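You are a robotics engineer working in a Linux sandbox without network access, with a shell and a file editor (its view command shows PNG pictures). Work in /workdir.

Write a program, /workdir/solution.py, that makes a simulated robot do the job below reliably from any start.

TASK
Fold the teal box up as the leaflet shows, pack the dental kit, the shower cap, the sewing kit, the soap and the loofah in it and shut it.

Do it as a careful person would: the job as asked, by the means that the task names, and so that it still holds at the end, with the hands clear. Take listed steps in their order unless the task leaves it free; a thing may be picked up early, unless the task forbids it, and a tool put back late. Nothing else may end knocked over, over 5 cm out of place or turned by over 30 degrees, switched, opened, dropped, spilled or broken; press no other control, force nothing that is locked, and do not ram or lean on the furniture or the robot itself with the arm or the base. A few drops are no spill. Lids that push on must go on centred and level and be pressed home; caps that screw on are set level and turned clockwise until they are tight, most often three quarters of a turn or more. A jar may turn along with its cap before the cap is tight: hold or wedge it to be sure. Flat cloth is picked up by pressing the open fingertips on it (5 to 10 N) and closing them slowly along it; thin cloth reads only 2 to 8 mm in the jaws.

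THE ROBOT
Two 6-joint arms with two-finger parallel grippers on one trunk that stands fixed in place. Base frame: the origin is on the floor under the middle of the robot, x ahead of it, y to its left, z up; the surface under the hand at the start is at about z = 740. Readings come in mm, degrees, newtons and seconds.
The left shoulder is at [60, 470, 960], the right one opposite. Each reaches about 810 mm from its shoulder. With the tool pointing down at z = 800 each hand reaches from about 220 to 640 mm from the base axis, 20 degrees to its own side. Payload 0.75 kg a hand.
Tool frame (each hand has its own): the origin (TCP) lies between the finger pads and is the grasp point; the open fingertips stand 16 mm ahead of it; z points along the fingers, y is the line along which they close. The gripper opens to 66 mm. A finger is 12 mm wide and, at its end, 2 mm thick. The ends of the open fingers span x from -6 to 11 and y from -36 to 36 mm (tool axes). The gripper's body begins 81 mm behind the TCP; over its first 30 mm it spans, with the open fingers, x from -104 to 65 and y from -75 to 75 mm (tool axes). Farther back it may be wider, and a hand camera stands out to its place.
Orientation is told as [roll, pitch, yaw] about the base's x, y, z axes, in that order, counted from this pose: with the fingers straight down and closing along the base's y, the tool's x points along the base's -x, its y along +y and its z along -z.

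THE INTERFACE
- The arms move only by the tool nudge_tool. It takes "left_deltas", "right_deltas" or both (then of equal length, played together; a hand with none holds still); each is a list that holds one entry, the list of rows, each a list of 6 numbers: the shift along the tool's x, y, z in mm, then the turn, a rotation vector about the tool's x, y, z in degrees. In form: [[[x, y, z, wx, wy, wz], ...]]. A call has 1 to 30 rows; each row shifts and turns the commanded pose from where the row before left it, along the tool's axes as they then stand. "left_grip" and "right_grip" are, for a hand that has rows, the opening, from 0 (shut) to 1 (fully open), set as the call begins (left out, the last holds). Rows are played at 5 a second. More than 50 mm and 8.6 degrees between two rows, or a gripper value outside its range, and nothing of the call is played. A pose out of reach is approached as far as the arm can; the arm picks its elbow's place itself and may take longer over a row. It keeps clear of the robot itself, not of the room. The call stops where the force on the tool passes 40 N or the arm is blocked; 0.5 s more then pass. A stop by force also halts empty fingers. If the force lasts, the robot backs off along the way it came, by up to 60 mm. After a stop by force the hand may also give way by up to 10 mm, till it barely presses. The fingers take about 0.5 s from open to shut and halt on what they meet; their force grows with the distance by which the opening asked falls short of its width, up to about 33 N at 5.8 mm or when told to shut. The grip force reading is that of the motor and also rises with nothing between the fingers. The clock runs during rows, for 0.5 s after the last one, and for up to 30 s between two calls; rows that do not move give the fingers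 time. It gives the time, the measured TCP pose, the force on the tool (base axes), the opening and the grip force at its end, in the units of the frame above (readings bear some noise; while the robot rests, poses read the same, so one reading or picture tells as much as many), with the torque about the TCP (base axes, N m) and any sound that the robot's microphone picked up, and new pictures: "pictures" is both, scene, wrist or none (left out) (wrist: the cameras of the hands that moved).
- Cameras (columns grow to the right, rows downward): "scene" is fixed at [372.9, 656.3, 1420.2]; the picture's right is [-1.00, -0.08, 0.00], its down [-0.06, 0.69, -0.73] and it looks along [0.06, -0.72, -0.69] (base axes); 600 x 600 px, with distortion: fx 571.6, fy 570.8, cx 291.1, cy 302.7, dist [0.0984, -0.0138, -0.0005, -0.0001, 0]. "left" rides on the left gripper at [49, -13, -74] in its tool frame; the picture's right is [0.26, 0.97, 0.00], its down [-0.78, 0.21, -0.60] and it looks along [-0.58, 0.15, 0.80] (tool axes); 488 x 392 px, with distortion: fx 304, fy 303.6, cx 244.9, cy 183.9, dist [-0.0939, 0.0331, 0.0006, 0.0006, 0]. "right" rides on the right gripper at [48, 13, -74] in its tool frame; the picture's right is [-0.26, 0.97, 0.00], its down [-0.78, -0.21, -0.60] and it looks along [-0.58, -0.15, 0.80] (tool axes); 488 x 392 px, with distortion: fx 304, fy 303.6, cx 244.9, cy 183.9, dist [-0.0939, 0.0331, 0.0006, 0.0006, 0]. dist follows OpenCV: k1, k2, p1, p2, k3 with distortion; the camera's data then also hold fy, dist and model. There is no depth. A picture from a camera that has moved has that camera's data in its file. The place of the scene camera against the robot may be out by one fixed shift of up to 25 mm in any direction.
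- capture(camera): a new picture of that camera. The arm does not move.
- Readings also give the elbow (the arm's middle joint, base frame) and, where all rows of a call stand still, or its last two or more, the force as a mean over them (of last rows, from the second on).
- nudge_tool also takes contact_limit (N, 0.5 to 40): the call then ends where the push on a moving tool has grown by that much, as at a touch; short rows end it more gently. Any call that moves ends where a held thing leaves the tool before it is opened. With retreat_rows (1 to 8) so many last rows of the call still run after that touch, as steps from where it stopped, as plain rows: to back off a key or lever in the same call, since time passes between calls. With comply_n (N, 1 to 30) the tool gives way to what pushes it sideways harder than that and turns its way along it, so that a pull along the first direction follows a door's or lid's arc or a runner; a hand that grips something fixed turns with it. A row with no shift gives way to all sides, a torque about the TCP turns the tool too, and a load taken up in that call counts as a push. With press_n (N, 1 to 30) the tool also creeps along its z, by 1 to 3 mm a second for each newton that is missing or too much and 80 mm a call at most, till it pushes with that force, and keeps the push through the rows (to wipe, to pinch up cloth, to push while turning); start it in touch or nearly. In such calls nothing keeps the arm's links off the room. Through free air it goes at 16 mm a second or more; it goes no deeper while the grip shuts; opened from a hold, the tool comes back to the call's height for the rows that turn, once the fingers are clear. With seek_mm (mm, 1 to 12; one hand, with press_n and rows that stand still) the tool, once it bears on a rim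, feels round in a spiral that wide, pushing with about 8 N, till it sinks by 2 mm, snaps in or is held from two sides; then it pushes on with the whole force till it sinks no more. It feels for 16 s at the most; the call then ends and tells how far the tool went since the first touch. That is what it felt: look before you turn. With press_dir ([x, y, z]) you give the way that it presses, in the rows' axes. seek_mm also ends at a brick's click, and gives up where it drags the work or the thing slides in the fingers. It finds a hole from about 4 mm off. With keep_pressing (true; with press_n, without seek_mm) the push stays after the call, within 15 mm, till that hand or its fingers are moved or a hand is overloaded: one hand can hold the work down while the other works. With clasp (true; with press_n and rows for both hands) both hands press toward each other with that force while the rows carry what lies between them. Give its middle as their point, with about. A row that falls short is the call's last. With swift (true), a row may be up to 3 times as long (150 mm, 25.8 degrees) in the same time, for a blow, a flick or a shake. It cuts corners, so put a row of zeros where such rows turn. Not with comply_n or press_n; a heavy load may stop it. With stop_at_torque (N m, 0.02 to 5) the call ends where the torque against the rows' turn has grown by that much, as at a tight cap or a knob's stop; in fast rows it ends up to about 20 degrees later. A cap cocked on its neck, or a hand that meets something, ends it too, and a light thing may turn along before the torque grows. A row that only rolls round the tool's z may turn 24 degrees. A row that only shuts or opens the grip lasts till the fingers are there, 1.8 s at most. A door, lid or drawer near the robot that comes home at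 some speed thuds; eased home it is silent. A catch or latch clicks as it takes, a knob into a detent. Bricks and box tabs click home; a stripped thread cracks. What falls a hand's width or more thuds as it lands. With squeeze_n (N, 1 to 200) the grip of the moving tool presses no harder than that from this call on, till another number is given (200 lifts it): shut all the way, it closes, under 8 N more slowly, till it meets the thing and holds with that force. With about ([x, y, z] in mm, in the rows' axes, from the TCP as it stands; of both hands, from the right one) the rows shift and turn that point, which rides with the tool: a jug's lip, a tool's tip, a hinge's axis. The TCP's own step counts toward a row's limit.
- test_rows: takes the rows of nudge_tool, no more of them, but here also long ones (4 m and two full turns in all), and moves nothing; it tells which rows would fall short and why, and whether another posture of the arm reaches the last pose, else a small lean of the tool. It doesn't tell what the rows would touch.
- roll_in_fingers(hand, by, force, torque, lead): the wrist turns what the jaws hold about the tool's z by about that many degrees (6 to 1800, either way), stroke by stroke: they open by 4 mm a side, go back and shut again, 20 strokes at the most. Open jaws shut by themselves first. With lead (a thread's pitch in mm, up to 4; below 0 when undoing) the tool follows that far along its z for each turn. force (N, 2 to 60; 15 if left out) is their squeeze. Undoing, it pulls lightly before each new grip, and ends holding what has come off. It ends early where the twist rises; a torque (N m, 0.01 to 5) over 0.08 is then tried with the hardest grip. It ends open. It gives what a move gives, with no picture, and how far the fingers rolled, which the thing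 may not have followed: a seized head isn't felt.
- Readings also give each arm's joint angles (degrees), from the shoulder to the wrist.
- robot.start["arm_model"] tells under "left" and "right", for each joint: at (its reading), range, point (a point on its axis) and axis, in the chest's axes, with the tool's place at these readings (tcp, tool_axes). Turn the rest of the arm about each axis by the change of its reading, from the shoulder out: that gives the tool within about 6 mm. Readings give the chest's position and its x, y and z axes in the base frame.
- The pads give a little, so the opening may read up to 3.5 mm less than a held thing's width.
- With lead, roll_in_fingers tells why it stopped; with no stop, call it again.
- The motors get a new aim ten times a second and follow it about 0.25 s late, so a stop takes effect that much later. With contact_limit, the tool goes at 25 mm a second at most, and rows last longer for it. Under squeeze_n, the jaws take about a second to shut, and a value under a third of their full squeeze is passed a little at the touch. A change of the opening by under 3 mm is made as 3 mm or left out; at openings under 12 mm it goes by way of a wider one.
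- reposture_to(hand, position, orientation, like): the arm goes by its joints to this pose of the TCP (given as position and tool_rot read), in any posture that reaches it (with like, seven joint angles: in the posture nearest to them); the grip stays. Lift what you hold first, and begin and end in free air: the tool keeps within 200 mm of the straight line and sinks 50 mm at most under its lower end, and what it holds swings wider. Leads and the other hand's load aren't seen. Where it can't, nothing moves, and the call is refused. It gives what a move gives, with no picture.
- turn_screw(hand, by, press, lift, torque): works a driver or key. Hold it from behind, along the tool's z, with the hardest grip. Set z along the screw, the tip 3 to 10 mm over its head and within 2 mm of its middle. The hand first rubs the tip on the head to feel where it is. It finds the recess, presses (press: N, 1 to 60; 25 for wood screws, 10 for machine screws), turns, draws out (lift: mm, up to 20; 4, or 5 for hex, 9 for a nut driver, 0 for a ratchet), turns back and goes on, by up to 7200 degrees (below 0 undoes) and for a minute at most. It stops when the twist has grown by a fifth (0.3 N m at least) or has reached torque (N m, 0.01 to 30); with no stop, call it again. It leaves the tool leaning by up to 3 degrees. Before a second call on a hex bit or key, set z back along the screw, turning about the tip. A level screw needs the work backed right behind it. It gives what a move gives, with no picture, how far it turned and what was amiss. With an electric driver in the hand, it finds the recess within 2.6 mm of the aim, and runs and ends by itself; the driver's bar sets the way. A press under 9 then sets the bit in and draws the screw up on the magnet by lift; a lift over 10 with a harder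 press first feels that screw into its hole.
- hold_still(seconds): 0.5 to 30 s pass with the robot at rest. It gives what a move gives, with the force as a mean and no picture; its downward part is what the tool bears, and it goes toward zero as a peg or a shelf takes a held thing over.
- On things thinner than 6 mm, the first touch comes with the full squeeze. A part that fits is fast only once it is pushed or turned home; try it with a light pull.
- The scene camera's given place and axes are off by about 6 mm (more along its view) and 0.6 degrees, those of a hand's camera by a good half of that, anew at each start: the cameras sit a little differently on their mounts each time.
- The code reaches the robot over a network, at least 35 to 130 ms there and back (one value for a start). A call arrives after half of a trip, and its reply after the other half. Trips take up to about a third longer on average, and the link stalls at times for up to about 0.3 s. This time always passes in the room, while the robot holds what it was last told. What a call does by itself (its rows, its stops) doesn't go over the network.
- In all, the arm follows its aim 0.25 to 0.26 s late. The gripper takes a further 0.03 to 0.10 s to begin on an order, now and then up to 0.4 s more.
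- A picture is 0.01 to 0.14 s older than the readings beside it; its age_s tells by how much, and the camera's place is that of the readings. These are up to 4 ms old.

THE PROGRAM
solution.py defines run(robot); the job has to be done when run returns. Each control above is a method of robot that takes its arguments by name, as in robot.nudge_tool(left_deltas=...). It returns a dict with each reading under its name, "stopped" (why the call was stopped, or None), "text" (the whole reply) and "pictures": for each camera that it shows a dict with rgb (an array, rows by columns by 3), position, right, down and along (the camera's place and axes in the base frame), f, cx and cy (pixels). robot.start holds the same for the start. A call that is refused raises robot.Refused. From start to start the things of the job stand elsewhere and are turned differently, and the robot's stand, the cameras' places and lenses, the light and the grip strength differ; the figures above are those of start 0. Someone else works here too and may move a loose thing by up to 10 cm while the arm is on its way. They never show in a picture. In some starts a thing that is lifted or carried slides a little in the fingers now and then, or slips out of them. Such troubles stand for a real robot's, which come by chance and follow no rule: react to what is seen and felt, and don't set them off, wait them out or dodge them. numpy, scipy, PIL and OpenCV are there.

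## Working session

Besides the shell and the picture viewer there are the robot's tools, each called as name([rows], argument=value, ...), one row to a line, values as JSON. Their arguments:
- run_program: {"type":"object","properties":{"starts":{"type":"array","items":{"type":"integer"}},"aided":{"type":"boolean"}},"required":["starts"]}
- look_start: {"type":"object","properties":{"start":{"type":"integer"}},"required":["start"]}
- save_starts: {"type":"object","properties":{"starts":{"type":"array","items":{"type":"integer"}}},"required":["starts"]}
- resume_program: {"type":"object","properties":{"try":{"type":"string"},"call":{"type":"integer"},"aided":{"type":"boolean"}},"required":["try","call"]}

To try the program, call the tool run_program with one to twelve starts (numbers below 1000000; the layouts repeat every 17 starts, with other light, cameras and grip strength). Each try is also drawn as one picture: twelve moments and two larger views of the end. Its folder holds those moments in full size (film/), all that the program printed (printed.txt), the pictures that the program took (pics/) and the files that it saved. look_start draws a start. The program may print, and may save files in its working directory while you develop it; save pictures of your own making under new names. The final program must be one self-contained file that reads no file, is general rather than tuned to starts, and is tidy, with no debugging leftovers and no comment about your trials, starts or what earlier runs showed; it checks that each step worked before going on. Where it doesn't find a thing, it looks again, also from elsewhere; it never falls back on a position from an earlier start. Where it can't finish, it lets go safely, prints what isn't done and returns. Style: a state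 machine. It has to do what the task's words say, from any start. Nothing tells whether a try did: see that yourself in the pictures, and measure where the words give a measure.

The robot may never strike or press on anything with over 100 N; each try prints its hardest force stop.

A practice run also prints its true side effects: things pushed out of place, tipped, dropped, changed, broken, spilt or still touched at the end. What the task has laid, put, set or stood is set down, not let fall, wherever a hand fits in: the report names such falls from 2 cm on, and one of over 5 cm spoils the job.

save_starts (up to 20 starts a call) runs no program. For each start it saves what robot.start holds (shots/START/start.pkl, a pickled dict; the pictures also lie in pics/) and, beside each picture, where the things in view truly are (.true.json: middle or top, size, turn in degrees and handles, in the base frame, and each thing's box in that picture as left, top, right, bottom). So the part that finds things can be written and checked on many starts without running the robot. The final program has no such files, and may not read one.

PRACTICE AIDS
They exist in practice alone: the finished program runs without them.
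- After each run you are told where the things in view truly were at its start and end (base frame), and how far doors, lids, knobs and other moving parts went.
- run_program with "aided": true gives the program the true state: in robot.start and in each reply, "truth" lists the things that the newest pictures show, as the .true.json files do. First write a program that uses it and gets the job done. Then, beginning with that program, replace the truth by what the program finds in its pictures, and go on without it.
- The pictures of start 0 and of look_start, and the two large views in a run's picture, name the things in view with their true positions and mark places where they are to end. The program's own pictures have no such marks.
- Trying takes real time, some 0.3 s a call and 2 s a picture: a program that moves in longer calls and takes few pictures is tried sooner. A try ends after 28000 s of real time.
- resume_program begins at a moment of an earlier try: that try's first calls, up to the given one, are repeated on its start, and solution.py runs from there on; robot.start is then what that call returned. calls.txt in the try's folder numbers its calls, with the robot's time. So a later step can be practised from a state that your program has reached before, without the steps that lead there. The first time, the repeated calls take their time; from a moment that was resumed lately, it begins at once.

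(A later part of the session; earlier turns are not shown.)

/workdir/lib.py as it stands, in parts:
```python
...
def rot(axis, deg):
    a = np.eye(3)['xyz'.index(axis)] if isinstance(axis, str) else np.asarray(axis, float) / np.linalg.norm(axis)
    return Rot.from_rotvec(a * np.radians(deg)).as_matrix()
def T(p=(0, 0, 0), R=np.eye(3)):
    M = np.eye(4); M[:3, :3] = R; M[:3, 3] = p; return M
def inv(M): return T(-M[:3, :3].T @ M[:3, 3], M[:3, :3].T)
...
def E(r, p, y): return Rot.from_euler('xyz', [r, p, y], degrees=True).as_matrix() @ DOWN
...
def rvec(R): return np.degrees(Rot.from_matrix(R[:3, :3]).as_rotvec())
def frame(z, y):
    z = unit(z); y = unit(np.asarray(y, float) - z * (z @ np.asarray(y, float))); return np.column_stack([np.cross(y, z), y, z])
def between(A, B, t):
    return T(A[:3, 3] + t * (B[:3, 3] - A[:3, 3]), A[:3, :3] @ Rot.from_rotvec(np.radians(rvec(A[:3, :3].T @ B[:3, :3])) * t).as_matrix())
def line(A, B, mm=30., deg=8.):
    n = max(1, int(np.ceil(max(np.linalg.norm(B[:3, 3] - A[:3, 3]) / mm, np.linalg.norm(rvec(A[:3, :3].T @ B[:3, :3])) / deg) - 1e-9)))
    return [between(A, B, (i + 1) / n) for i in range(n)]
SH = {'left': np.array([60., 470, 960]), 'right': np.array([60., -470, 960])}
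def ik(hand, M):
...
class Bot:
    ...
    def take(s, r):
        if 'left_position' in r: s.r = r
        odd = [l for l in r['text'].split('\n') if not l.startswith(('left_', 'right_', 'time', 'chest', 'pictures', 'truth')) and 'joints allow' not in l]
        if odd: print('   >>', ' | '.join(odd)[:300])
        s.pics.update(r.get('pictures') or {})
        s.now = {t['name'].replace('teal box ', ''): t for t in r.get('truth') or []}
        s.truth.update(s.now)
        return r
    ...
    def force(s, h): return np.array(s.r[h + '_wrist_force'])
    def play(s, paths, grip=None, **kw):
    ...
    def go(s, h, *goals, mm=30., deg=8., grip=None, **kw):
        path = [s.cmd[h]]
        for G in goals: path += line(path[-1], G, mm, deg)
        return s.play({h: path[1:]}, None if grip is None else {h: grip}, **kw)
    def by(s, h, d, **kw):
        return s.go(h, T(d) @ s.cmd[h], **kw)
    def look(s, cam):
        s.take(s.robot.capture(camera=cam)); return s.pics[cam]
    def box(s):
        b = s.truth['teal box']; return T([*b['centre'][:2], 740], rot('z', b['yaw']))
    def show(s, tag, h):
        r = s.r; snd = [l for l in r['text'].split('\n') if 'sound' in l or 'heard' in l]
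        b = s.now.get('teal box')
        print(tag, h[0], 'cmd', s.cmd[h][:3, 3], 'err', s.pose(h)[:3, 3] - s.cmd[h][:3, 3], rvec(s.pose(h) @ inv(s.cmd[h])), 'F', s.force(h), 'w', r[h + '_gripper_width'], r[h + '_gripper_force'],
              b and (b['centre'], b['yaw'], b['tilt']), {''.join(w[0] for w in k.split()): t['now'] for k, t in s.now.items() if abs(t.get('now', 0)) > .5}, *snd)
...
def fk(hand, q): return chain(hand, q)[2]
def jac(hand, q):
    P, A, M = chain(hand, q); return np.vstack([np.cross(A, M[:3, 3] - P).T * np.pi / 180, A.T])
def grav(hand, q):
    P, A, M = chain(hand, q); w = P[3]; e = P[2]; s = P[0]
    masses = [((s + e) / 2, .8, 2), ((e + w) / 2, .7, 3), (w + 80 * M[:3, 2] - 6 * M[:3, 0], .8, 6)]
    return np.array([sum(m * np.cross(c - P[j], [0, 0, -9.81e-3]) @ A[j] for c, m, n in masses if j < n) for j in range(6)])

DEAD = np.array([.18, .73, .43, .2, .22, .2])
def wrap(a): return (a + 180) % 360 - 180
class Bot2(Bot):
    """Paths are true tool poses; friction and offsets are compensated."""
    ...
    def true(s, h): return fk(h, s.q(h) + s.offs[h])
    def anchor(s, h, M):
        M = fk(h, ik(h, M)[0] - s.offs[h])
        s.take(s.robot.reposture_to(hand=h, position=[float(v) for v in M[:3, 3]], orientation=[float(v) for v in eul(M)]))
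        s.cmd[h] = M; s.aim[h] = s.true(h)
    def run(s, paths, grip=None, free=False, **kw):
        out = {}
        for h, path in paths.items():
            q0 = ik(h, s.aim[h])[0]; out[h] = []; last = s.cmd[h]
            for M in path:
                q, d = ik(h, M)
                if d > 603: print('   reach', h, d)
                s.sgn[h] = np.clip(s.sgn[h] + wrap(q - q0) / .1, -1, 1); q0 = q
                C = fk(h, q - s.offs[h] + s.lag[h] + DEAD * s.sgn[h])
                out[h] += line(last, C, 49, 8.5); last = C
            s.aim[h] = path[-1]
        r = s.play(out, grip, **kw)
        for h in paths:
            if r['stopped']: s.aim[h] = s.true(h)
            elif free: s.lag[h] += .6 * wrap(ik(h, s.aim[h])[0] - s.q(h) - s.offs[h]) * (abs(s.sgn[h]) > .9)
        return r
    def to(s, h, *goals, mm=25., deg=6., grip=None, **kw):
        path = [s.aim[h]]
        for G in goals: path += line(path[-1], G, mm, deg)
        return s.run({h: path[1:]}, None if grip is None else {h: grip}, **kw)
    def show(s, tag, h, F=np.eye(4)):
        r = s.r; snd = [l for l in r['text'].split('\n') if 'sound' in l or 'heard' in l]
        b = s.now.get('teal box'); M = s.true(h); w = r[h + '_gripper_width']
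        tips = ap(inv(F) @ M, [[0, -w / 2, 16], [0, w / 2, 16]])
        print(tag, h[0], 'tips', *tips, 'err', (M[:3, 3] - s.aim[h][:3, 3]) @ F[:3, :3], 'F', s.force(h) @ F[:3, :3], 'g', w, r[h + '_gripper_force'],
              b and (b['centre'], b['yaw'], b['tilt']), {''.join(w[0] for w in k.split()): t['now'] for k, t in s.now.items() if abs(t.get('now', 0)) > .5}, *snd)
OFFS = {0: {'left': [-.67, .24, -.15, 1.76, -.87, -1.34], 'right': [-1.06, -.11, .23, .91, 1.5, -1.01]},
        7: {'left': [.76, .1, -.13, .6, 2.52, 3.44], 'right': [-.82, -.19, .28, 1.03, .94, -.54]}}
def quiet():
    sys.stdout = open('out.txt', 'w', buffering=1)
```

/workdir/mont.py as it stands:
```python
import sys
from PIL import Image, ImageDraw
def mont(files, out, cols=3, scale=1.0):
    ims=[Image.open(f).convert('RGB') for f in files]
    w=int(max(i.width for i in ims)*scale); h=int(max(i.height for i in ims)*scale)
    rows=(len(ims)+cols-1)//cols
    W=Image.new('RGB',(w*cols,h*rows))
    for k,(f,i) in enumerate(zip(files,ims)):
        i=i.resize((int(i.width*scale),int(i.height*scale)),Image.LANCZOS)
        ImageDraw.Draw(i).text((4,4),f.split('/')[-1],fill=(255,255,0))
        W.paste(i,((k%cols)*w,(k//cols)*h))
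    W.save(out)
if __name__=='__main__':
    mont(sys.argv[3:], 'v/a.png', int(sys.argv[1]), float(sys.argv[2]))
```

run_program(starts=[7], aided=true)

```text
start 7: the program ran to its end; ended at 22 s after 13 calls; force stops 0; side effects: none; picture: runs/007_start7/film.png
truly, at the start (base frame, mm): teal box middle [379.0, 50.0, 741.0], turned 11.0 degrees; dental kit middle [334.0, -379.0, 758.0], turned 101.0 degrees; teal box inside top [379.0, 52.0, 743.0], turned 11.0 degrees; shower cap middle [424.0, -411.0, 758.0], turned 101.0 degrees; sewing kit middle [406.0, -317.0, 756.0], turned 101.0 degrees; soap middle [510.0, -395.0, 757.0], turned 101.0 degrees; loofah middle [492.0, -300.0, 759.0], turned 101.0 degrees; teal box left front ear middle [277.0, -85.0, 741.0], turned to -0.0 degrees (shut 90.0, open 0.0); teal box left side middle [255.0, 25.0, 741.0], turned to 0.0 degrees (shut 90.0, open 0.0); teal box front wall middle [402.0, -60.0, 741.0], turned to -0.0 degrees (shut 90.0, open 0.0); teal box wall top middle [407.0, -88.0, 741.0], turned to -0.0 degrees (shut 90.0, open 0.0); teal box inner wall middle [413.0, -116.0, 741.0], turned to -0.0 degrees (shut 90.0, open 0.0); teal box left back ear middle [233.0, 135.0, 741.0], turned to 0.0 degrees (shut 90.0, open 0.0); teal box back wall middle [357.0, 160.0, 741.0], turned to -0.0 degrees (shut 90.0, open 0.0); teal box right front ear middle [526.0, -35.0, 741.0], turned to -0.0 degrees (shut 90.0, open 0.0); teal box right side middle [504.0, 75.0, 741.0], turned to 0.0 degrees (shut 90.0, open 0.0)
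truly, at the end (base frame, mm): teal box middle [379.0, 50.0, 741.0], turned 11.0 degrees; dental kit middle [334.0, -379.0, 758.0], turned 101.0 degrees; teal box inside top [379.0, 52.0, 743.0], turned 11.0 degrees; shower cap middle [424.0, -411.0, 758.0], turned 101.0 degrees; sewing kit middle [406.0, -317.0, 756.0], turned 101.0 degrees; soap middle [510.0, -395.0, 757.0], turned 101.0 degrees; loofah middle [492.0, -300.0, 759.0], turned 101.0 degrees; teal box left side middle [255.0, 25.0, 741.0], turned to 0.0 degrees (shut 90.0, open 0.0); teal box left front ear middle [277.0, -85.0, 741.0], turned to -0.0 degrees (shut 90.0, open 0.0); teal box left back ear middle [233.0, 135.0, 741.0], turned to 0.0 degrees (shut 90.0, open 0.0); teal box inner wall middle [413.0, -116.0, 741.0], turned to -0.0 degrees (shut 90.0, open 0.0); teal box wall top middle [407.0, -88.0, 741.0], turned to -0.0 degrees (shut 90.0, open 0.0); teal box front wall middle [402.0, -60.0, 741.0], turned to -0.0 degrees (shut 90.0, open 0.0); teal box back wall middle [357.0, 160.0, 741.0], turned to -0.0 degrees (shut 90.0, open 0.0); teal box left lid wing middle [221.0, 245.0, 741.0], turned to 0.0 degrees (shut 90.0, open 0.0); teal box right front ear middle [526.0, -35.0, 741.0], turned to -0.0 degrees (shut 90.0, open 0.0)
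truly, parts that move: teal box left front ear turns from 90 (shut) to 0 (open) degrees: -0 at the start, -0 to -0 on the way, -0 at the end; teal box left side turns from 90 (shut) to 0 (open) degrees: 0 at the start, 0 to 0 on the way, 0 at the end; teal box front wall turns from 90 (shut) to 0 (open) degrees: -0 at the start, -0 to -0 on the way, -0 at the end; teal box wall top turns from 90 (shut) to 0 (open) degrees: -0 at the start, -0 to -0 on the way, -0 at the end; teal box inner wall turns from 90 (shut) to 0 (open) degrees: -0 at the start, -0 to -0 on the way, -0 at the end; teal box left back ear turns from 90 (shut) to 0 (open) degrees: 0 at the start, 0 to 0 on the way, 0 at the end; teal box back wall turns from 90 (shut) to 0 (open) degrees: -0 at the start, -0 to -0 on the way, -0 at the end; teal box right front ear turns from 90 (shut) to 0 (open) degrees: -0 at the start, -0 to -0 on the way, -0 at the end
```

```bash
cd /workdir; R=$(ls -d runs/* | tail -1); cat $R/out.txt
```

```text
 l tips [-8.2 -5.7 49. ] [57.8 -5.8 49.3] err [  1.8  -5.4 -10.9] F [ 2.8 -8.7  0.1] g 66.0 0.1 ([379.0, 50.0, 741.0], 11.0, 0) {}
 l tips [-8.9 -1.7 25.5] [57.1 -1.9 25.4] err [ 1.1 -1.7 -4.5] F [-1.6  1.9  2.1] g 66.0 0.1 ([379.0, 50.0, 741.0], 11.0, 0) {}
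 l tips [-8.6 -3.2  8.7] [57.4 -3.4  8.8] err [ 1.4 -3.1 -3.3] F [ 1.3 -4.1  1.9] g 66.0 0.1 ([379.0, 50.0, 741.0], 11.0, 0) {}
down l tips [-10.8   1.    8.3] [55.2  1.2  6.1] err [-1.   1.   0.7] F [-0.7  3.3  2.1] g 66.0 0.0 ([379.0, 50.0, 741.0], 11.0, 0) {}
[67.6, 41.8, 0.0, 85.3, -1.7, 49.8, 172.9] [ -67.9   41.5   85.4    2.6   49.5 -173.7] [252.9  12.3 766.2] [252.8, 14.4, 763.7] [0.16, 0.13, 0.01]
down l tips [-10.8   1.    8.2] [55.1  1.2  5.9] err [-1.   1.   4.6] F [-1.6  2.4  1.9] g 66.0 0.1 ([379.0, 50.0, 741.0], 11.0, 0) {}
[67.6, 41.8, 0.0, 85.3, -1.7, 49.8, 172.9] [ -67.9   41.9   85.3    2.6   49.  -173.7] [252.9  12.2 762.2] [252.8, 14.4, 763.6] [0.14, 0.08, 0.01]
down l tips [-10.8   1.    8.2] [55.1  1.2  5.9] err [-1.   1.   8.6] F [-1.4  2.8  2.2] g 66.0 0.0 ([379.0, 50.0, 741.0], 11.0, 0) {}
[67.6, 41.8, 0.0, 85.3, -1.7, 49.8, 172.9] [ -67.9   42.4   85.3    2.6   48.6 -173.7] [253.   11.9 758.4] [252.8, 14.4, 763.6] [0.13, 0.14, 0.04]
down l tips [-10.8   0.9   8.2] [55.1  1.1  5.9] err [-1.   0.9 12.6] F [-1.3  2.9  2.8] g 66.0 0.1 ([379.0, 50.0, 741.0], 11.0, 0) {}
[67.6, 41.8, 0.0, 85.3, -1.7, 49.8, 172.9] [ -67.9   42.9   85.2    2.6   48.1 -173.8] [253.3  11.3 754.8] [252.8, 14.5, 763.6] [0.15, 0.09, 0.04]
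down l tips [-10.8   0.9   8.2] [55.1  1.1  5.9] err [-1.   0.9 16.6] F [-1.   2.   1.8] g 66.0 0.0 ([379.0, 50.0, 741.0], 11.0, 0) {}
[67.6, 41.8, 0.0, 85.3, -1.7, 49.8, 172.9] [ -67.9   43.4   85.     2.6   47.6 -173.8] [253.6  10.5 751.4] [252.8, 14.5, 763.6] [0.13, 0.13, 0.03]
down l tips [-10.8   0.9   8.2] [55.1  1.1  5.9] err [-1.   0.9 20.6] F [-0.8  1.9  2.1] g 66.0 0.0 ([379.0, 50.0, 741.0], 11.0, 0) {}
[67.6, 41.8, 0.0, 85.3, -1.7, 49.8, 172.9] [ -67.9   43.9   84.8    2.7   47.2 -173.8] [254.1   9.3 748.2] [252.8, 14.5, 763.6] [0.15, 0.1, 0.02]
down l tips [-10.8   0.9   8.2] [55.1  1.1  5.9] err [-1.   0.9 28.6] F [-1.1  2.2  2. ] g 66.0 0.0 ([379.0, 50.0, 741.0], 11.0, 0) {}
[67.6, 41.8, 0.0, 85.3, -1.7, 49.8, 172.9] [ -67.9   44.9   84.3    2.7   46.3 -173.9] [255.2   6.7 741.9] [252.8, 14.5, 763.6] [0.18, 0.13, 0.04]
```

```bash
cd /workdir; cat > solution.py <<'EOF'
import sys; sys.path.insert(0, '/workdir')
from lib import *
def run(robot):
    quiet()
    b = Bot(robot)
    b.go('right', T([330, -450, 1000], E(0, 0, 0)))
    b.go('left', T([380, 250, 1000], E(0, 0, -20)))
    def test(h, goals):
        A = b.cmd[h]; rows = []
        for G in goals:
            d = inv(A) @ G; rows.append([float(v) for v in (*d[:3, 3], *rvec(d))]); A = G
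        return robot.test_rows(**{h + '_deltas': [rows]})['text']
    for y in (0, 200):
      for yaw in (0, -90, -180):
        for z in (760, 800, 840, 880):
            R = E(0, 0, yaw)
            pre = [T([380, y * .5 + 100, 900], E(0, 0, yaw / 2)), T([340, y, z], R)]
            print(y, yaw, z, test('left', pre + [T([x, y, z], R) for x in np.arange(300, 160, -5)])[20:220].replace(', ', ','))
    for z in (760, 800, 840, 880):
        R = E(0, 80, 0)
        print('flat', z, test('left', [T([380, 250, 950], E(0, 40, 0)), T([330, 250, z], R)] + [T([x, 250, z], R) for x in np.arange(300, 40, -10)])[20:220].replace(', ', ','))
    for x in (100, 140):
        R = E(0, 0, -60)
        print('top', x, test('left', [T([x, 100, 1020], R)] + [T([x, 100, z], R) for z in np.arange(960, 820, -5)])[20:220].replace(', ', ','))
EOF
```

```text
(no output)
```

run_program(starts=[7], aided=true)

```text
start 7: the program ran to its end; ended at 5 s after 32 calls; force stops 0; side effects: none; picture: runs/008_start7/film.png
truly, at the start (base frame, mm): teal box middle [379.0, 50.0, 741.0], turned 11.0 degrees; dental kit middle [334.0, -379.0, 758.0], turned 101.0 degrees; teal box inside top [379.0, 52.0, 743.0], turned 11.0 degrees; shower cap middle [424.0, -411.0, 758.0], turned 101.0 degrees; sewing kit middle [406.0, -317.0, 756.0], turned 101.0 degrees; soap middle [510.0, -395.0, 757.0], turned 101.0 degrees; loofah middle [492.0, -300.0, 759.0], turned 101.0 degrees; teal box left front ear middle [277.0, -85.0, 741.0], turned to -0.0 degrees (shut 90.0, open 0.0); teal box left side middle [255.0, 25.0, 741.0], turned to 0.0 degrees (shut 90.0, open 0.0); teal box front wall middle [402.0, -60.0, 741.0], turned to -0.0 degrees (shut 90.0, open 0.0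); teal box wall top middle [407.0, -88.0, 741.0], turned to -0.0 degrees (shut 90.0, open 0.0); teal box inner wall middle [413.0, -116.0, 741.0], turned to -0.0 degrees (shut 90.0, open 0.0); teal box left back ear middle [233.0, 135.0, 741.0], turned to 0.0 degrees (shut 90.0, open 0.0); teal box back wall middle [357.0, 160.0, 741.0], turned to -0.0 degrees (shut 90.0, open 0.0); teal box right front ear middle [526.0, -35.0, 741.0], turned to -0.0 degrees (shut 90.0, open 0.0); teal box right side middle [504.0, 75.0, 741.0], turned to 0.0 degrees (shut 90.0, open 0.0)
truly, at the end (base frame, mm): teal box middle [379.0, 50.0, 741.0], turned 11.0 degrees; dental kit middle [334.0, -379.0, 758.0], turned 101.0 degrees; teal box inside top [379.0, 52.0, 743.0], turned 11.0 degrees; shower cap middle [424.0, -411.0, 758.0], turned 101.0 degrees; sewing kit middle [406.0, -317.0, 756.0], turned 101.0 degrees; soap middle [510.0, -395.0, 757.0], turned 101.0 degrees; loofah middle [492.0, -300.0, 759.0], turned 101.0 degrees; teal box lid middle [336.0, 265.0, 741.0], turned to -0.0 degrees (shut 90.0, open 0.0); teal box right lid wing middle [450.0, 292.0, 741.0], turned to 0.0 degrees (shut 90.0, open 0.0); teal box back wall middle [357.0, 160.0, 741.0], turned to -0.0 degrees (shut 90.0, open 0.0); teal box right back ear middle [482.0, 185.0, 741.0], turned to 0.0 degrees (shut 90.0, open 0.0); sundries board middle [425.0, -362.0, 744.0], turned 101.0 degrees; teal box lid flap middle [315.0, 366.0, 741.0], turned to 0.0 degrees (shut 90.0, open 0.0); teal box left lid wing middle [221.0, 245.0, 741.0], turned to 0.0 degrees (shut 90.0, open 0.0); teal box left back ear middle [233.0, 135.0, 741.0], turned to 0.0 degrees (shut 90.0, open 0.0); teal box right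 side middle [504.0, 75.0, 741.0], turned to 0.0 degrees (shut 90.0, open 0.0)
truly, parts that move: teal box left front ear turns from 90 (shut) to 0 (open) degrees: -0 at the start, -0 to -0 on the way, -0 at the end; teal box left side turns from 90 (shut) to 0 (open) degrees: 0 at the start, 0 to 0 on the way, 0 at the end; teal box front wall turns from 90 (shut) to 0 (open) degrees: -0 at the start, -0 to -0 on the way, -0 at the end; teal box wall top turns from 90 (shut) to 0 (open) degrees: -0 at the start, -0 to -0 on the way, -0 at the end; teal box inner wall turns from 90 (shut) to 0 (open) degrees: -0 at the start, -0 to -0 on the way, -0 at the end; teal box left back ear turns from 90 (shut) to 0 (open) degrees: 0 at the start, 0 to 0 on the way, 0 at the end; teal box back wall turns from 90 (shut) to 0 (open) degrees: -0 at the start, -0 to -0 on the way, -0 at the end; teal box right front ear turns from 90 (shut) to 0 (open) degrees: -0 at the start, -0 to -0 on the way, -0 at the end
```

```bash
cd /workdir; R=$(ls -d runs/* | tail -1); sed -E 's/(row [0-9]+),[0-9,]+/\1/' $R/out.txt | cut -c1-120
```

```text
0 0 760  short: row 23 (row 23: the arm would meet the robot's body; short by 4.0 mm and 0.0 degrees; no clear posture r
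0 0 800  short: row 25 (row 25: the arm would meet the robot's body; short by 3.0 mm and 0.0 degrees; no clear posture r
0 0 840  short: row 27 (row 27: the arm would meet the robot's body; short by 6.0 mm and 0.0 degrees; no clear posture r
0 0 880 h
0 -90 760  short: row 17 (row 17: the arm would meet the robot's body; short by 6.0 mm and 0.0 degrees; no clear posture
0 -90 800  short: row 18 (row 18: the arm would meet the robot's body; short by 4.0 mm and 0.0 degrees; no clear posture
0 -90 840  short: row 22 (row 22: the arm would meet the robot's body; short by 7.0 mm and 0.0 degrees; no clear posture
0 -90 880 h
0 -180 760  short: row 23 (row 23: the arm would meet the robot's body; short by 3.0 mm and 0.0 degrees; no clear postur
0 -180 800  short: row 25 (row 25: the arm would meet the robot's body; short by 4.0 mm and 0.0 degrees; no clear postur
0 -180 840  short: row 28 (row 28: the arm would meet the robot's body; short by 4.0 mm and 0.0 degrees; no clear postur
0 -180 880 h
200 0 760  short: row 18 (row 18: the arm would meet the robot's body; short by 6.0 mm and 0.0 degrees; no clear posture
200 0 800  short: row 25 (row 25: the arm would meet the robot's body; short by 4.0 mm and 0.0 degrees; no clear posture
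200 0 840  short: row 27 (row 27: the arm would meet the robot's body; short by 6.0 mm and 0.0 degrees; no clear posture
200 0 880 h
200 -90 760  short: row 17 (row 17: the arm would meet the robot's body; short by 6.0 mm and 0.0 degrees; no clear postu
200 -90 800  short: row 18 (row 18: the arm would meet the robot's body; short by 6.0 mm and 0.0 degrees; no clear postu
200 -90 840  short: row 21 (row 21: the arm would meet the robot's body; short by 3.0 mm and 0.0 degrees; no clear postu
200 -90 880 h
200 -180 760  short: row 23 (row 23: the arm would meet the robot's body; short by 3.0 mm and 0.0 degrees; no clear post
200 -180 800  short: row 25 (row 25: the arm would meet the robot's body; short by 5.0 mm and 0.0 degrees; no clear post
200 -180 840  short: row 28 (row 28: the arm would meet the robot's body; short by 4.0 mm and 0.0 degrees; no clear post
200 -180 880 h
flat 760  short: row 15 (row 15: the arm would meet the robot's body; short by 12.0 mm and 0.0 degrees; no clear posture
flat 800  short: row 14 (row 14: the arm would meet the robot's body; short by 4.0 mm and 0.0 degrees; no clear posture 
flat 840  short: row 16 (row 16: the arm would meet the robot's body; short by 9.0 mm and 0.0 degrees; no clear posture 
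flat 880  short: row 2 (row 2: joint 5 at its end (1 is at the shoulder); short by 7.0 mm and 4.0 degrees; no clear post
top 100  short: row 26 (row 26: the arm would meet the robot's body; short by 7.0 mm and 0.0 degrees; no clear posture r
top 140  short: row 26 (row 26: the arm would meet the robot's body; short by 6.0 mm and 0.0 degrees; no clear posture r
```

```bash
cd /workdir; cat > an1.py <<'EOF'
from lib import *
import pickle
from scipy.optimize import least_squares
np.set_printoptions(precision=2)
def X(x): return T(x[:3],Rot.from_rotvec(np.radians(x[3:6])).as_matrix())
for s in (0,7):
    log=pickle.load(open(f'runs/005_start{s}/log.pkl','rb'))
    st=pickle.load(open(f'shots/{s}/start.pkl','rb'))
    for h in SH:
        L=[l for l in log if l['h']==h]
        S=T(st[h+'_position'],E(*st[h+'_tool_rot']))
        qm=np.array([ik(h,l['pose'])[0] for l in L]); dq=np.diff(qm,axis=0,prepend=qm[:1]); G=np.array([grav(h,q) for q in qm])
        use=(abs(dq)>.15); sg=np.sign(dq)
        def res(x):
            qc=np.array([ik(h,S@X(x[:6])@inv(S)@l['cmd'])[0] for l in L])
            return np.r_[((wrap(qc-qm)-x[6:12]*G-x[12:18]*sg)*use).ravel(),x[:6]*.005,x[6:12]*.1]
        r=least_squares(res,np.zeros(18),loss='soft_l1',f_scale=.1); x=r.x
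        e=r.fun[:len(L)*6].reshape(-1,6)
        print(s,h,st[h+'_tool_rot'],'cmd0',x[:6],'g',x[6:12],'d',x[12:18],'rms',np.sqrt((e**2).sum(0)/use.sum(0)))
        # force reading against lag
        qc=np.array([ik(h,S@X(x[:6])@inv(S)@l['cmd'])[0] for l in L]); lag=wrap(qc-qm)
        tau=np.array([jac(h,q)[:3].T@l['F']*(180/np.pi)/1000+jac(h,q)[3:].T@l['tq'] for q,l in zip(qm,L)])
        o=[]
        for j in range(6):
            A=np.c_[lag[:,j],G[:,j],np.ones(len(L))]; c=np.linalg.lstsq(A,tau[:,j],rcond=None)[0]; o.append('%.2f(%.2f,%.2f)~%.2f'%(*c,(A@c-tau[:,j]).std()))
        print('    tau',*o, G.mean(0))
EOF
python3 an1.py
```

```text
0 left [0.9, 0.5, -0.4] cmd0 [ 0.53  0.95 -9.23  1.08 -0.4   0.04] g [-0.   -0.13 -0.11 -0.48  0.07 -0.09] d [0.18 0.76 0.44 0.23 0.23 0.24] rms [0.12 0.21 0.34 0.14 0.25 0.21]
    tau 0.10(0.00,-0.03)~0.32 0.18(-0.05,0.89)~0.59 -3.64(0.11,-1.49)~1.23 -0.24(-0.37,0.02)~0.12 2.44(-2.51,-0.23)~1.16 0.02(-0.02,0.01)~0.03 [ 0.    6.35  2.97  0.03 -0.05 -0.  ]
0 right [-0.1, 0.7, 0.1] cmd0 [-0.14 -1.33 -3.71  0.63 -0.32  0.07] g [ 0.   -0.12  0.04 -0.46  0.08 -0.18] d [0.18 0.76 0.47 0.18 0.25 0.2 ] rms [0.11 0.24 0.31 0.16 0.23 0.21]
    tau 0.03(0.00,0.07)~0.46 0.07(0.17,-0.84)~0.62 -3.69(-2.06,6.40)~1.18 -0.14(0.50,0.00)~0.15 1.42(0.03,-0.19)~1.41 -0.01(-1.19,0.01)~0.03 [ 0.    6.44  2.94  0.   -0.08  0.  ]
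7 left [1.0, 0.6, -0.3] cmd0 [  0.33  -0.67 -10.39   1.13  -0.34   0.08] g [-0.   -0.15 -0.06 -0.71 -0.15  0.31] d [0.16 0.8  0.5  0.14 0.2  0.22] rms [0.1  0.2  0.23 0.12 0.21 0.18]
    tau -0.48(0.00,0.00)~0.30 0.19(-0.11,1.29)~0.60 -4.20(-0.11,-0.58)~0.69 -0.08(0.13,0.01)~0.14 3.03(-1.00,-0.15)~1.17 -0.00(-1.43,-0.00)~0.03 [ 0.    6.36  2.97  0.03 -0.05 -0.  ]
7 right [-0.4, 0.8, 0.0] cmd0 [-0.76 -0.35 -2.79 -0.1  -0.49  0.04] g [-0.   -0.15 -0.08 -0.6   0.03 -0.03] d [0.18 0.73 0.44 0.22 0.16 0.17] rms [0.07 0.21 0.27 0.14 0.22 0.16]
    tau -0.41(0.00,0.02)~0.48 0.14(0.26,-1.33)~0.55 -4.14(-1.75,4.14)~1.06 -0.24(0.01,-0.01)~0.15 1.99(0.16,-0.22)~1.43 -0.00(-1.03,-0.00)~0.03 [ 0.    6.44  2.95 -0.   -0.08  0.  ]
```

```bash
cd /workdir; python3 - <<'EOF'
s=open('/workdir/lib.py').read()
a=s.index("    def run(s, paths"); b=s.index("    def to(s, h")
s=s[:a]+'''    def run(s, paths, grip=None, free=False, **kw):
        out = {}
        for h, path in paths.items():
            q0 = s.q(h) + s.offs[h] if free else ik(h, s.aim[h])[0]; out[h] = []; last = s.cmd[h]
            for M in path:
                q, d = ik(h, M)
                if d > 603 or abs(q[5]) > 168 or q[4] > 122 or q[1] > 67: print('   reach', h, d, q)
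                e = wrap(q - q0); moved = abs(e) > .06
                s.sgn[h] = np.where(moved, np.sign(e), s.sgn[h]); q0 = np.where(moved, q, q0)
                C = fk(h, q - s.offs[h] + s.lag[h] + SAG * grav(h, q) + DEAD * s.sgn[h])
                out[h] += line(last, C, 49, 8.5); last = C
            s.aim[h] = path[-1]
        r = s.play(out, grip, **kw)
        for h in paths:
            if r['stopped']: s.aim[h] = s.true(h)
        return r
    def settle(s, h, tol=1., n=4, say=False):
        for i in range(n):
            e = s.true(h)[:3, 3] - s.aim[h][:3, 3]
            if say: print('   settle', e, np.round(wrap(s.q(h) + s.offs[h] - ik(h, s.aim[h])[0]) * 100).astype(int), s.sgn[h])
            if np.linalg.norm(e) < tol: break
            q0 = s.q(h); want = ik(h, s.aim[h])[0] - s.offs[h]; e = wrap(want - q0)
            s.lag[h] += .7 * e * (e * s.sgn[h] > 0) * (i > 0)
            s.sgn[h] = np.where(abs(e) > .07, np.sign(e), s.sgn[h])
            C = fk(h, want + s.lag[h] + SAG * grav(h, want) + DEAD * s.sgn[h])
            s.play({h: [between(s.cmd[h], C, t) for t in (.5, .8, .93, 1)]})
'''+s[b:]
s=s.replace("DEAD = np.array([.18, .73, .43, .2, .22, .2])","DEAD = np.array([.17, .74, .44, .19, .21, .19]); SAG = np.array([0, -.135, -.06, -.5, 0, 0])")
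open('/workdir/lib.py','w').write(s)
EOF
cat > solution.py <<'EOF'
import sys; sys.path.insert(0, '/workdir')
from lib import *
def run(robot):
    quiet()
    b = Bot2(robot, OFFS[7]); B = b.box()
    F = B @ T([-101.5, 0, 0], rot('z', 180))
    def tool(u, w, lean, width, v=0):
        """inner fingertip at (u, w); lean>0 raises the outer finger"""
        R = rot('y', -lean) @ frame([0, 0, -1], [-1, 0, 0])
        M = T([u, v, w], R) @ T([0, -width / 2, -16])
        return F @ M
    b.anchor('right', T([330, -330, 950], E(0, 0, 30)))
    b.anchor('left', T([330, 200, 950], E(0, 0, -40)))
    b.to('right', T([330, -130, 860], rot('z', 100) @ E(0, -25, 0)), free=True)
    b.to('left', tool(-10, 60, 0, 66), free=True); b.settle('left', say=True); b.show('', 'left', F)
    b.to('left', tool(-10, 30, 0, 66), mm=8, free=True); b.show('', 'left', F)
    b.to('left', tool(-10, 14, -2.6, 66), mm=4, free=True); b.settle('left', say=True); b.show('', 'left', F)
    for w in (10, 6, 3, 0, -4, -8):
        b.to('left', tool(-10, w, -2.6, 66), mm=2); b.show('down', 'left', F)
    b.look('left'); b.look('right')
    for wd in (62, 58, 54):
        b.to('left', tool(-10, -8, -2.6, max(wd, 61)), grip=wd / 66); b.show('close', 'left', F)
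    for lean in (3, 8, 15, 25):
        b.to('left', tool(-10, -8, lean, 61), deg=2); b.show('lean', 'left', F)
    b.look('left'); b.look('right'); b.show('', 'left', F)
    b.to('left', tool(-10, -8, 25, 66), grip=1); b.show('open', 'left', F)
    b.to('left', tool(-10, 60, 25, 66), mm=10); b.show('up', 'left', F)
    b.look('left'); b.show('', 'left', F)
EOF
cat > last.sh <<'EOF'
#!/bin/bash
# usage: last.sh [cols scale pattern] : print out.txt of the last run and tile its pictures
cd /workdir; R=$(ls -d runs/* | tail -1); cat $R/out.txt | cut -c1-260
P=$(ls $R/pics/*.png | grep -v /000_ | grep -E "${3:-.}"); [ -n "$P" ] && python3 mont.py ${1:-3} ${2:-1} $P
EOF
chmod +x last.sh
```

```text
(no output)
```

run_program(starts=[7], aided=true)

```text
start 7: the program ran to its end; ended at 38 s after 32 calls; force stops 0; side effects: none; picture: runs/009_start7/film.png
truly, at the start (base frame, mm): teal box middle [379.0, 50.0, 741.0], turned 11.0 degrees; dental kit middle [334.0, -379.0, 758.0], turned 101.0 degrees; teal box inside top [379.0, 52.0, 743.0], turned 11.0 degrees; shower cap middle [424.0, -411.0, 758.0], turned 101.0 degrees; sewing kit middle [406.0, -317.0, 756.0], turned 101.0 degrees; soap middle [510.0, -395.0, 757.0], turned 101.0 degrees; loofah middle [492.0, -300.0, 759.0], turned 101.0 degrees; teal box left front ear middle [277.0, -85.0, 741.0], turned to -0.0 degrees (shut 90.0, open 0.0); teal box left side middle [255.0, 25.0, 741.0], turned to 0.0 degrees (shut 90.0, open 0.0); teal box front wall middle [402.0, -60.0, 741.0], turned to -0.0 degrees (shut 90.0, open 0.0); teal box wall top middle [407.0, -88.0, 741.0], turned to -0.0 degrees (shut 90.0, open 0.0); teal box inner wall middle [413.0, -116.0, 741.0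], turned to -0.0 degrees (shut 90.0, open 0.0); teal box left back ear middle [233.0, 135.0, 741.0], turned to 0.0 degrees (shut 90.0, open 0.0); teal box back wall middle [357.0, 160.0, 741.0], turned to -0.0 degrees (shut 90.0, open 0.0); teal box right front ear middle [526.0, -35.0, 741.0], turned to -0.0 degrees (shut 90.0, open 0.0); teal box right side middle [504.0, 75.0, 741.0], turned to 0.0 degrees (shut 90.0, open 0.0)
truly, at the end (base frame, mm): teal box middle [383.0, 51.0, 742.0], turned 12.0 degrees; dental kit middle [334.0, -379.0, 758.0], turned 101.0 degrees; teal box inside top [383.0, 53.0, 743.0], turned 12.0 degrees; shower cap middle [424.0, -411.0, 758.0], turned 101.0 degrees; sewing kit middle [406.0, -317.0, 756.0], turned 101.0 degrees; soap middle [510.0, -395.0, 757.0], turned 101.0 degrees; loofah middle [492.0, -300.0, 759.0], turned 101.0 degrees; teal box left side middle [259.0, 25.0, 742.0], turned to 0.0 degrees (shut 90.0, open 0.0); teal box left front ear middle [282.0, -85.0, 742.0], turned to 0.0 degrees (shut 90.0, open 0.0); teal box inner wall middle [419.0, -115.0, 742.0], turned to -0.0 degrees (shut 90.0, open 0.0); teal box wall top middle [413.0, -87.0, 742.0], turned to -0.0 degrees (shut 90.0, open 0.0); teal box left back ear middle [236.0, 134.0, 742.0], turned to 0.0 degrees (shut 90.0, open 0.0); teal box front wall middle [407.0, -59.0, 742.0], turned to 0.0 degrees (shut 90.0, open 0.0); teal box back wall middle [360.0, 161.0, 741.0], turned to -0.0 degrees (shut 90.0, open 0.0); teal box left lid wing middle [223.0, 245.0, 741.0], turned to 0.0 degrees (shut 90.0, open 0.0); teal box right front ear middle [531.0, -33.0, 742.0], turned to 0.0 degrees (shut 90.0, open 0.0)
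truly, parts that move: teal box left front ear turns from 90 (shut) to 0 (open) degrees: -0 at the start, -0 to -0 on the way, 0 at the end; teal box left side turns from 90 (shut) to 0 (open) degrees: 0 at the start, 0 to 0 on the way, 0 at the end; teal box front wall turns from 90 (shut) to 0 (open) degrees: -0 at the start, -0 to -0 on the way, 0 at the end; teal box wall top turns from 90 (shut) to 0 (open) degrees: -0 at the start, -0 to -0 on the way, -0 at the end; teal box inner wall turns from 90 (shut) to 0 (open) degrees: -0 at the start, -0 to -0 on the way, -0 at the end; teal box left back ear turns from 90 (shut) to 0 (open) degrees: 0 at the start, 0 to 0 on the way, 0 at the end; teal box back wall turns from 90 (shut) to 0 (open) degrees: -0 at the start, -0 to -0 on the way, -0 at the end; teal box right front ear turns from 90 (shut) to 0 (open) degrees: -0 at the start, -0 to -0 on the way, 0 at the end
```

```bash
/workdir/last.sh 3 1
```

```text
   settle [-2.5  1.3 -2.5] [-29  18  21  23  13 -21] [-1.  1. -1.  0. -1.  1.]
   settle [ 0.1  0.1 -1.1] [-7 17 -6 26  0 -2] [ 1. -1. -1. -1. -1.  1.]
   settle [ 0.2 -0.6 -0.5] [ 11  20 -28 -33  16   8] [ 1. -1. -1. -1. -1.  1.]
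 l tips [56.   0.7 59.7] [-10.    0.5  59.4] err [-0.   0.6 -0.5] F [ 0.3 -1.5 -3.8] g 66.0 0.1 ([379.0, 50.0, 741.0], 11.0, 0) {}
 l tips [55.9 -1.4 28.9] [-10.1  -1.7  29. ] err [-0.1 -1.5 -1.1] F [-0.6  2.6  2.7] g 66.0 0.0 ([379.0, 50.0, 741.0], 11.0, 0) {}
   settle [-0.3  1.3 -1.3] [ 17  20  -9 -46  33  41] [-1.  1.  1.  1. -1. -1.]
   settle [-0.5  2.5 -2.2] [  2  14  24  10  12 -19] [-1. -1.  1.  1. -1. -1.]
   settle [-1.9  0.8 -1.8] [ -1  10  20 -48  -7  44] [-1. -1. -1. -1. -1.  1.]
   settle [ 0.5 -1.5  0.6] [ -3  -4  -5   6 -33   6] [-1. -1. -1.  1. -1. -1.]
 l tips [55.7  1.6 11.5] [-10.2   1.8  14.6] err [-0.2  1.6  0.6] F [-1.2  4.7 -4.2] g 66.0 0.2 ([379.0, 50.0, 741.0], 11.0, 0) {}
down l tips [55.6  2.7  8.5] [-10.4   2.9  11.6] err [-0.3  2.6  1.5] F [ 1.6 -6.2  2.2] g 66.0 0.1 ([379.0, 50.0, 741.0], 11.0, 0) {}
down l tips [55.6  1.3  4.6] [-10.3   1.5   7.7] err [-0.3  1.3  1.7] F [ 1.3 -6.6  3.8] g 66.0 0.1 ([379.0, 50.0, 741.0], 11.0, 0) {}
down l tips [55.9  1.5  3.4] [-10.    1.8   6.5] err [-0.   1.6  3.5] F [-0.1 -6.4  2.7] g 66.0 0.1 ([379.0, 50.0, 741.0], 11.0, 0) {}
down l tips [55.9  1.5  3.4] [-10.    1.8   6.5] err [-0.   1.6  6.5] F [ 1.7 -5.7  2.9] g 66.0 0.1 ([379.0, 50.0, 741.0], 11.0, 0) {}
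down l tips [55.9  1.5  3.4] [-10.    1.8   6.5] err [-0.   1.6 10.5] F [ 1.4 -6.8  1.9] g 66.0 0.1 ([379.0, 50.0, 741.0], 11.0, 0) {}
down l tips [55.9  1.5  3.4] [-10.    1.8   6.5] err [-0.   1.6 14.5] F [ 0.7 -7.2  2.5] g 66.0 0.1 ([379.0, 50.0, 741.0], 11.0, 0) {}
   >> taken
   >> taken
close l tips [50.5  1.6  3.3] [-11.4   1.3   6.2] err [-1.4  1.4 14.2] F [ 0.7 -2.6  0.8] g 62.0 0.1 ([379.0, 50.0, 742.0], 11.0, 0) {}
close l tips [48.6  1.5  3.4] [-9.4  1.3  6.1] err [-0.9  1.4 14.2] F [ 1.7 -6.8  2.3] g 58.0 0.1 ([381.0, 51.0, 742.0], 12.0, 0) {}
close l tips [46.5  1.4  3.2] [-7.4  1.3  5.8] err [-0.9  1.3 13.9] F [ 1.4 -6.4  1. ] g 54.0 0.1 ([383.0, 51.0, 742.0], 12.0, 0) {}
lean l tips [46.5  0.2  8.8] [-7.5 -0.3  6.1] err [-0.9 -0.1 13.9] F [ 1.6 -8.9  3. ] g 54.0 0.1 ([383.0, 51.0, 742.0], 12.0, 0) {}
lean l tips [46.1  0.6 14.1] [-7.4  0.7  6.6] err [-0.9  0.6 14.1] F [ 1.9 -8.5  2.6] g 54.0 0.0 ([383.0, 51.0, 742.0], 12.0, 0) {}
lean l tips [44.6  1.1 20.8] [-7.6  1.   7.1] err [-0.9  1.  14.1] F [ 2.8 -9.1  1.2] g 54.0 0.0 ([383.0, 51.0, 742.0], 12.0, 0) {}
lean l tips [41.3  0.9 30.8] [-7.7  0.9  8. ] err [-0.8  0.9 14.5] F [ 3.7 -8.8  2.8] g 54.0 0.1 ([383.0, 51.0, 742.0], 12.0, 0) {}
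   >> taken
   >> taken
 l tips [41.3  0.9 30.8] [-7.7  0.9  8. ] err [-0.8  0.9 14.5] F [ 3.7 -8.8  2.8] g 54.0 0.1 ([383.0, 51.0, 742.0], 12.0, 0) {}
open l tips [48.5  1.8 32.8] [-11.3   1.1   4.8] err [-1.3  1.3 12.8] F [-5.   9.8 -4. ] g 66.0 0.1 ([383.0, 51.0, 741.0], 12.0, 0) {}
up l tips [49.5  0.7 99.1] [-10.4   0.5  71.3] err [-0.3  0.6 11.3] F [ 0.9  0.4 -5.5] g 66.0 0.0 ([383.0, 51.0, 742.0], 12.0, 0) {}
   >> taken
 l tips [49.5  0.7 99.1] [-10.4   0.5  71.3] err [-0.3  0.6 11.3] F [ 0.9  0.4 -5.5] g 66.0 0.0 ([383.0, 51.0, 742.0], 12.0, 0) {}
```

View /workdir/v/a.png

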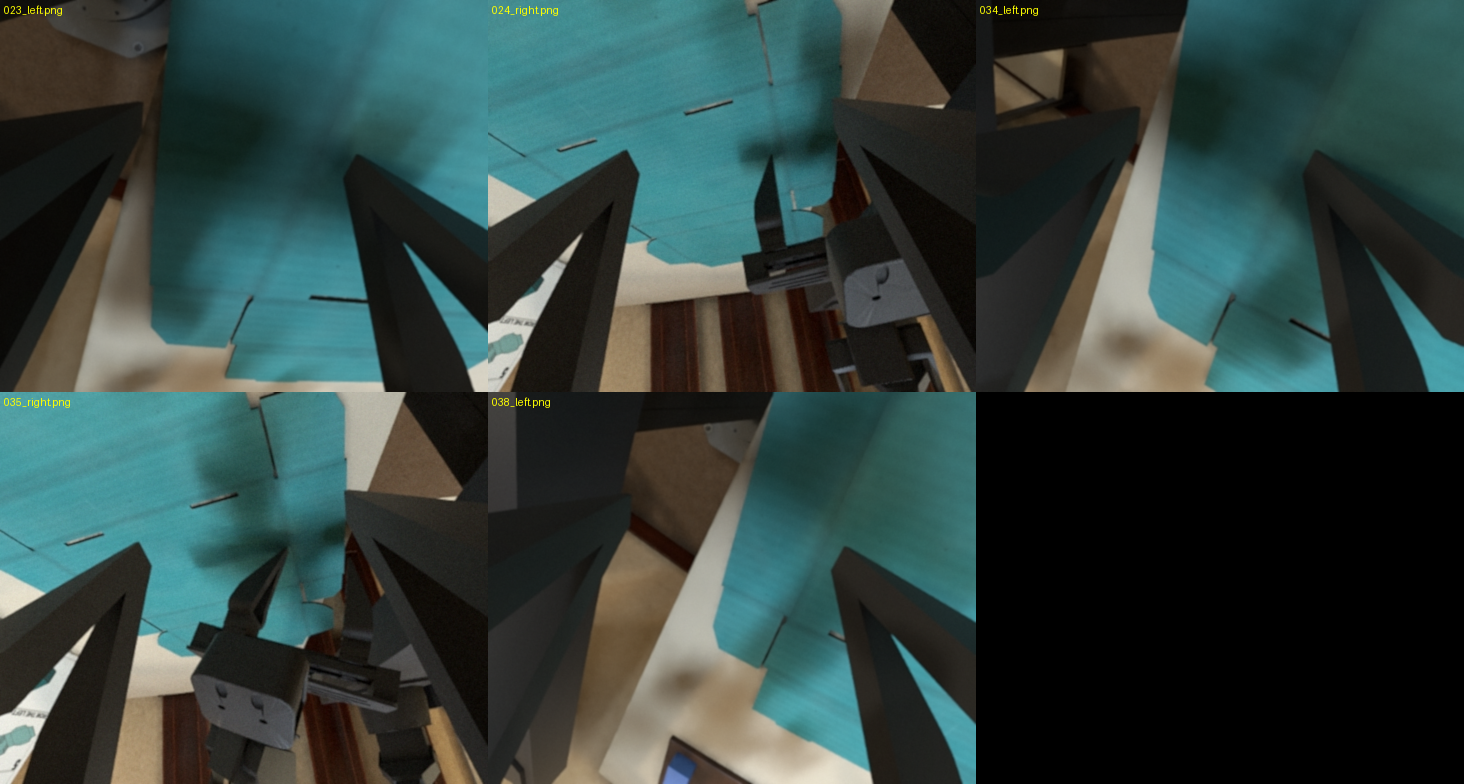

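```bash
cd /workdir; sed -i "s/and 'joints allow' not in l\]/and 'joints allow' not in l and l != 'taken']/" lib.py; cat > solution.py <<'EOF'
import sys; sys.path.insert(0, '/workdir')
from lib import *
def run(robot):
    quiet()
    b = Bot(robot)
    def trial(tag, p, yaw, grip, mm):
        b.go('left', T([*p, 820], E(0, 0, yaw)), grip=grip)
        b.go('left', T([*p, 765], E(0, 0, yaw)), mm=10)
        o = []
        for i in range(7):
            b.by('left', [0, 0, -4], mm=mm); o.append('%.1f/%.1f/%.0f' % (b.cmd['left'][2, 3], b.r['left_position'][2], b.force('left')[2]))
        b.by('left', [0, 0, 80]); o.append('up %.1f/%.1f' % (b.cmd['left'][2, 3], b.r['left_position'][2]))
        print(tag, *o)
    trial('shut 1row', (370, 60), -79, 0, 5)
    trial('shut 2row', (370, 60), -79, 0, 2)
    trial('open 1row', (370, 60), -79, 1, 5)
    trial('open 2row', (370, 60), -79, 1, 2)
    trial('near shut', (253, 25), -79, 0, 2)
    trial('near open', (253, 25), -79, 1, 2)
    b.take(robot.reposture_to(hand='left', position=[370, 60, 900], orientation=[0, 0, -79])); b.cmd['left'] = T([370, 60, 900], E(0, 0, -79))
    trial('rep shut', (370, 60), -79, 0, 2)
    trial('rep open', (370, 60), -79, 1, 2)
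EOF
```

```text
(no output)
```

run_program(starts=[7])

```text
start 7: the program ran to its end; ended at 86 s after 81 calls; force stops 1, the hardest at 40 N; side effects: none; picture: runs/010_start7/film.png
truly, at the start (base frame, mm): teal box middle [379.0, 50.0, 741.0], turned 11.0 degrees; dental kit middle [334.0, -379.0, 758.0], turned 101.0 degrees; teal box inside top [379.0, 52.0, 743.0], turned 11.0 degrees; shower cap middle [424.0, -411.0, 758.0], turned 101.0 degrees; sewing kit middle [406.0, -317.0, 756.0], turned 101.0 degrees; soap middle [510.0, -395.0, 757.0], turned 101.0 degrees; loofah middle [492.0, -300.0, 759.0], turned 101.0 degrees; teal box left front ear middle [277.0, -85.0, 741.0], turned to -0.0 degrees (shut 90.0, open 0.0); teal box left side middle [255.0, 25.0, 741.0], turned to 0.0 degrees (shut 90.0, open 0.0); teal box front wall middle [402.0, -60.0, 741.0], turned to -0.0 degrees (shut 90.0, open 0.0); teal box wall top middle [407.0, -88.0, 741.0], turned to -0.0 degrees (shut 90.0, open 0.0); teal box inner wall middle [413.0, -116.0, 741.0], turned to -0.0 degrees (shut 90.0, open 0.0); teal box left back ear middle [233.0, 135.0, 741.0], turned to 0.0 degrees (shut 90.0, open 0.0); teal box back wall middle [357.0, 160.0, 741.0], turned to -0.0 degrees (shut 90.0, open 0.0); teal box right front ear middle [526.0, -35.0, 741.0], turned to -0.0 degrees (shut 90.0, open 0.0); teal box right side middle [504.0, 75.0, 741.0], turned to 0.0 degrees (shut 90.0, open 0.0)
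truly, at the end (base frame, mm): teal box middle [393.0, 34.0, 742.0], turned 12.0 degrees; dental kit middle [334.0, -379.0, 758.0], turned 101.0 degrees; teal box inside top [393.0, 36.0, 743.0], turned 12.0 degrees; shower cap middle [424.0, -411.0, 758.0], turned 101.0 degrees; sewing kit middle [406.0, -317.0, 756.0], turned 101.0 degrees; soap middle [510.0, -395.0, 757.0], turned 101.0 degrees; loofah middle [492.0, -300.0, 759.0], turned 101.0 degrees; teal box back wall middle [370.0, 144.0, 741.0], turned to -0.0 degrees (shut 90.0, open 0.0); teal box left side middle [269.0, 8.0, 742.0], turned to 0.0 degrees (shut 90.0, open 0.0); teal box left back ear middle [246.0, 117.0, 742.0], turned to 0.1 degrees (shut 90.0, open 0.0); teal box right side middle [517.0, 61.0, 742.0], turned to 0.0 degrees (shut 90.0, open 0.0); teal box front wall middle [416.0, -76.0, 742.0], turned to 0.0 degrees (shut 90.0, open 0.0); teal box right back ear middle [494.0, 170.0, 742.0], turned to 0.0 degrees (shut 90.0, open 0.0); teal box lid middle [348.0, 249.0, 741.0], turned to -0.0 degrees (shut 90.0, open 0.0); teal box wall top middle [422.0, -104.0, 742.0], turned to 0.0 degrees (shut 90.0, open 0.0); teal box left front ear middle [292.0, -102.0, 742.0], turned to 0.0 degrees (shut 90.0, open 0.0)
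truly, parts that move: teal box left front ear turns from 90 (shut) to 0 (open) degrees: -0 at the start, -0 to -0 on the way, 0 at the end; teal box left side turns from 90 (shut) to 0 (open) degrees: 0 at the start, 0 to 0 on the way, 0 at the end; teal box front wall turns from 90 (shut) to 0 (open) degrees: -0 at the start, -0 to -0 on the way, 0 at the end; teal box wall top turns from 90 (shut) to 0 (open) degrees: -0 at the start, -0 to -0 on the way, 0 at the end; teal box inner wall turns from 90 (shut) to 0 (open) degrees: -0 at the start, -0 to -0 on the way, 0 at the end; teal box left back ear turns from 90 (shut) to 0 (open) degrees: 0 at the start, 0 to 0.1 on the way, 0.1 at the end; teal box back wall turns from 90 (shut) to 0 (open) degrees: -0 at the start, -0 to 0.1 on the way, -0 at the end; teal box right front ear turns from 90 (shut) to 0 (open) degrees: -0 at the start, -0 to -0 on the way, 0 at the end
```

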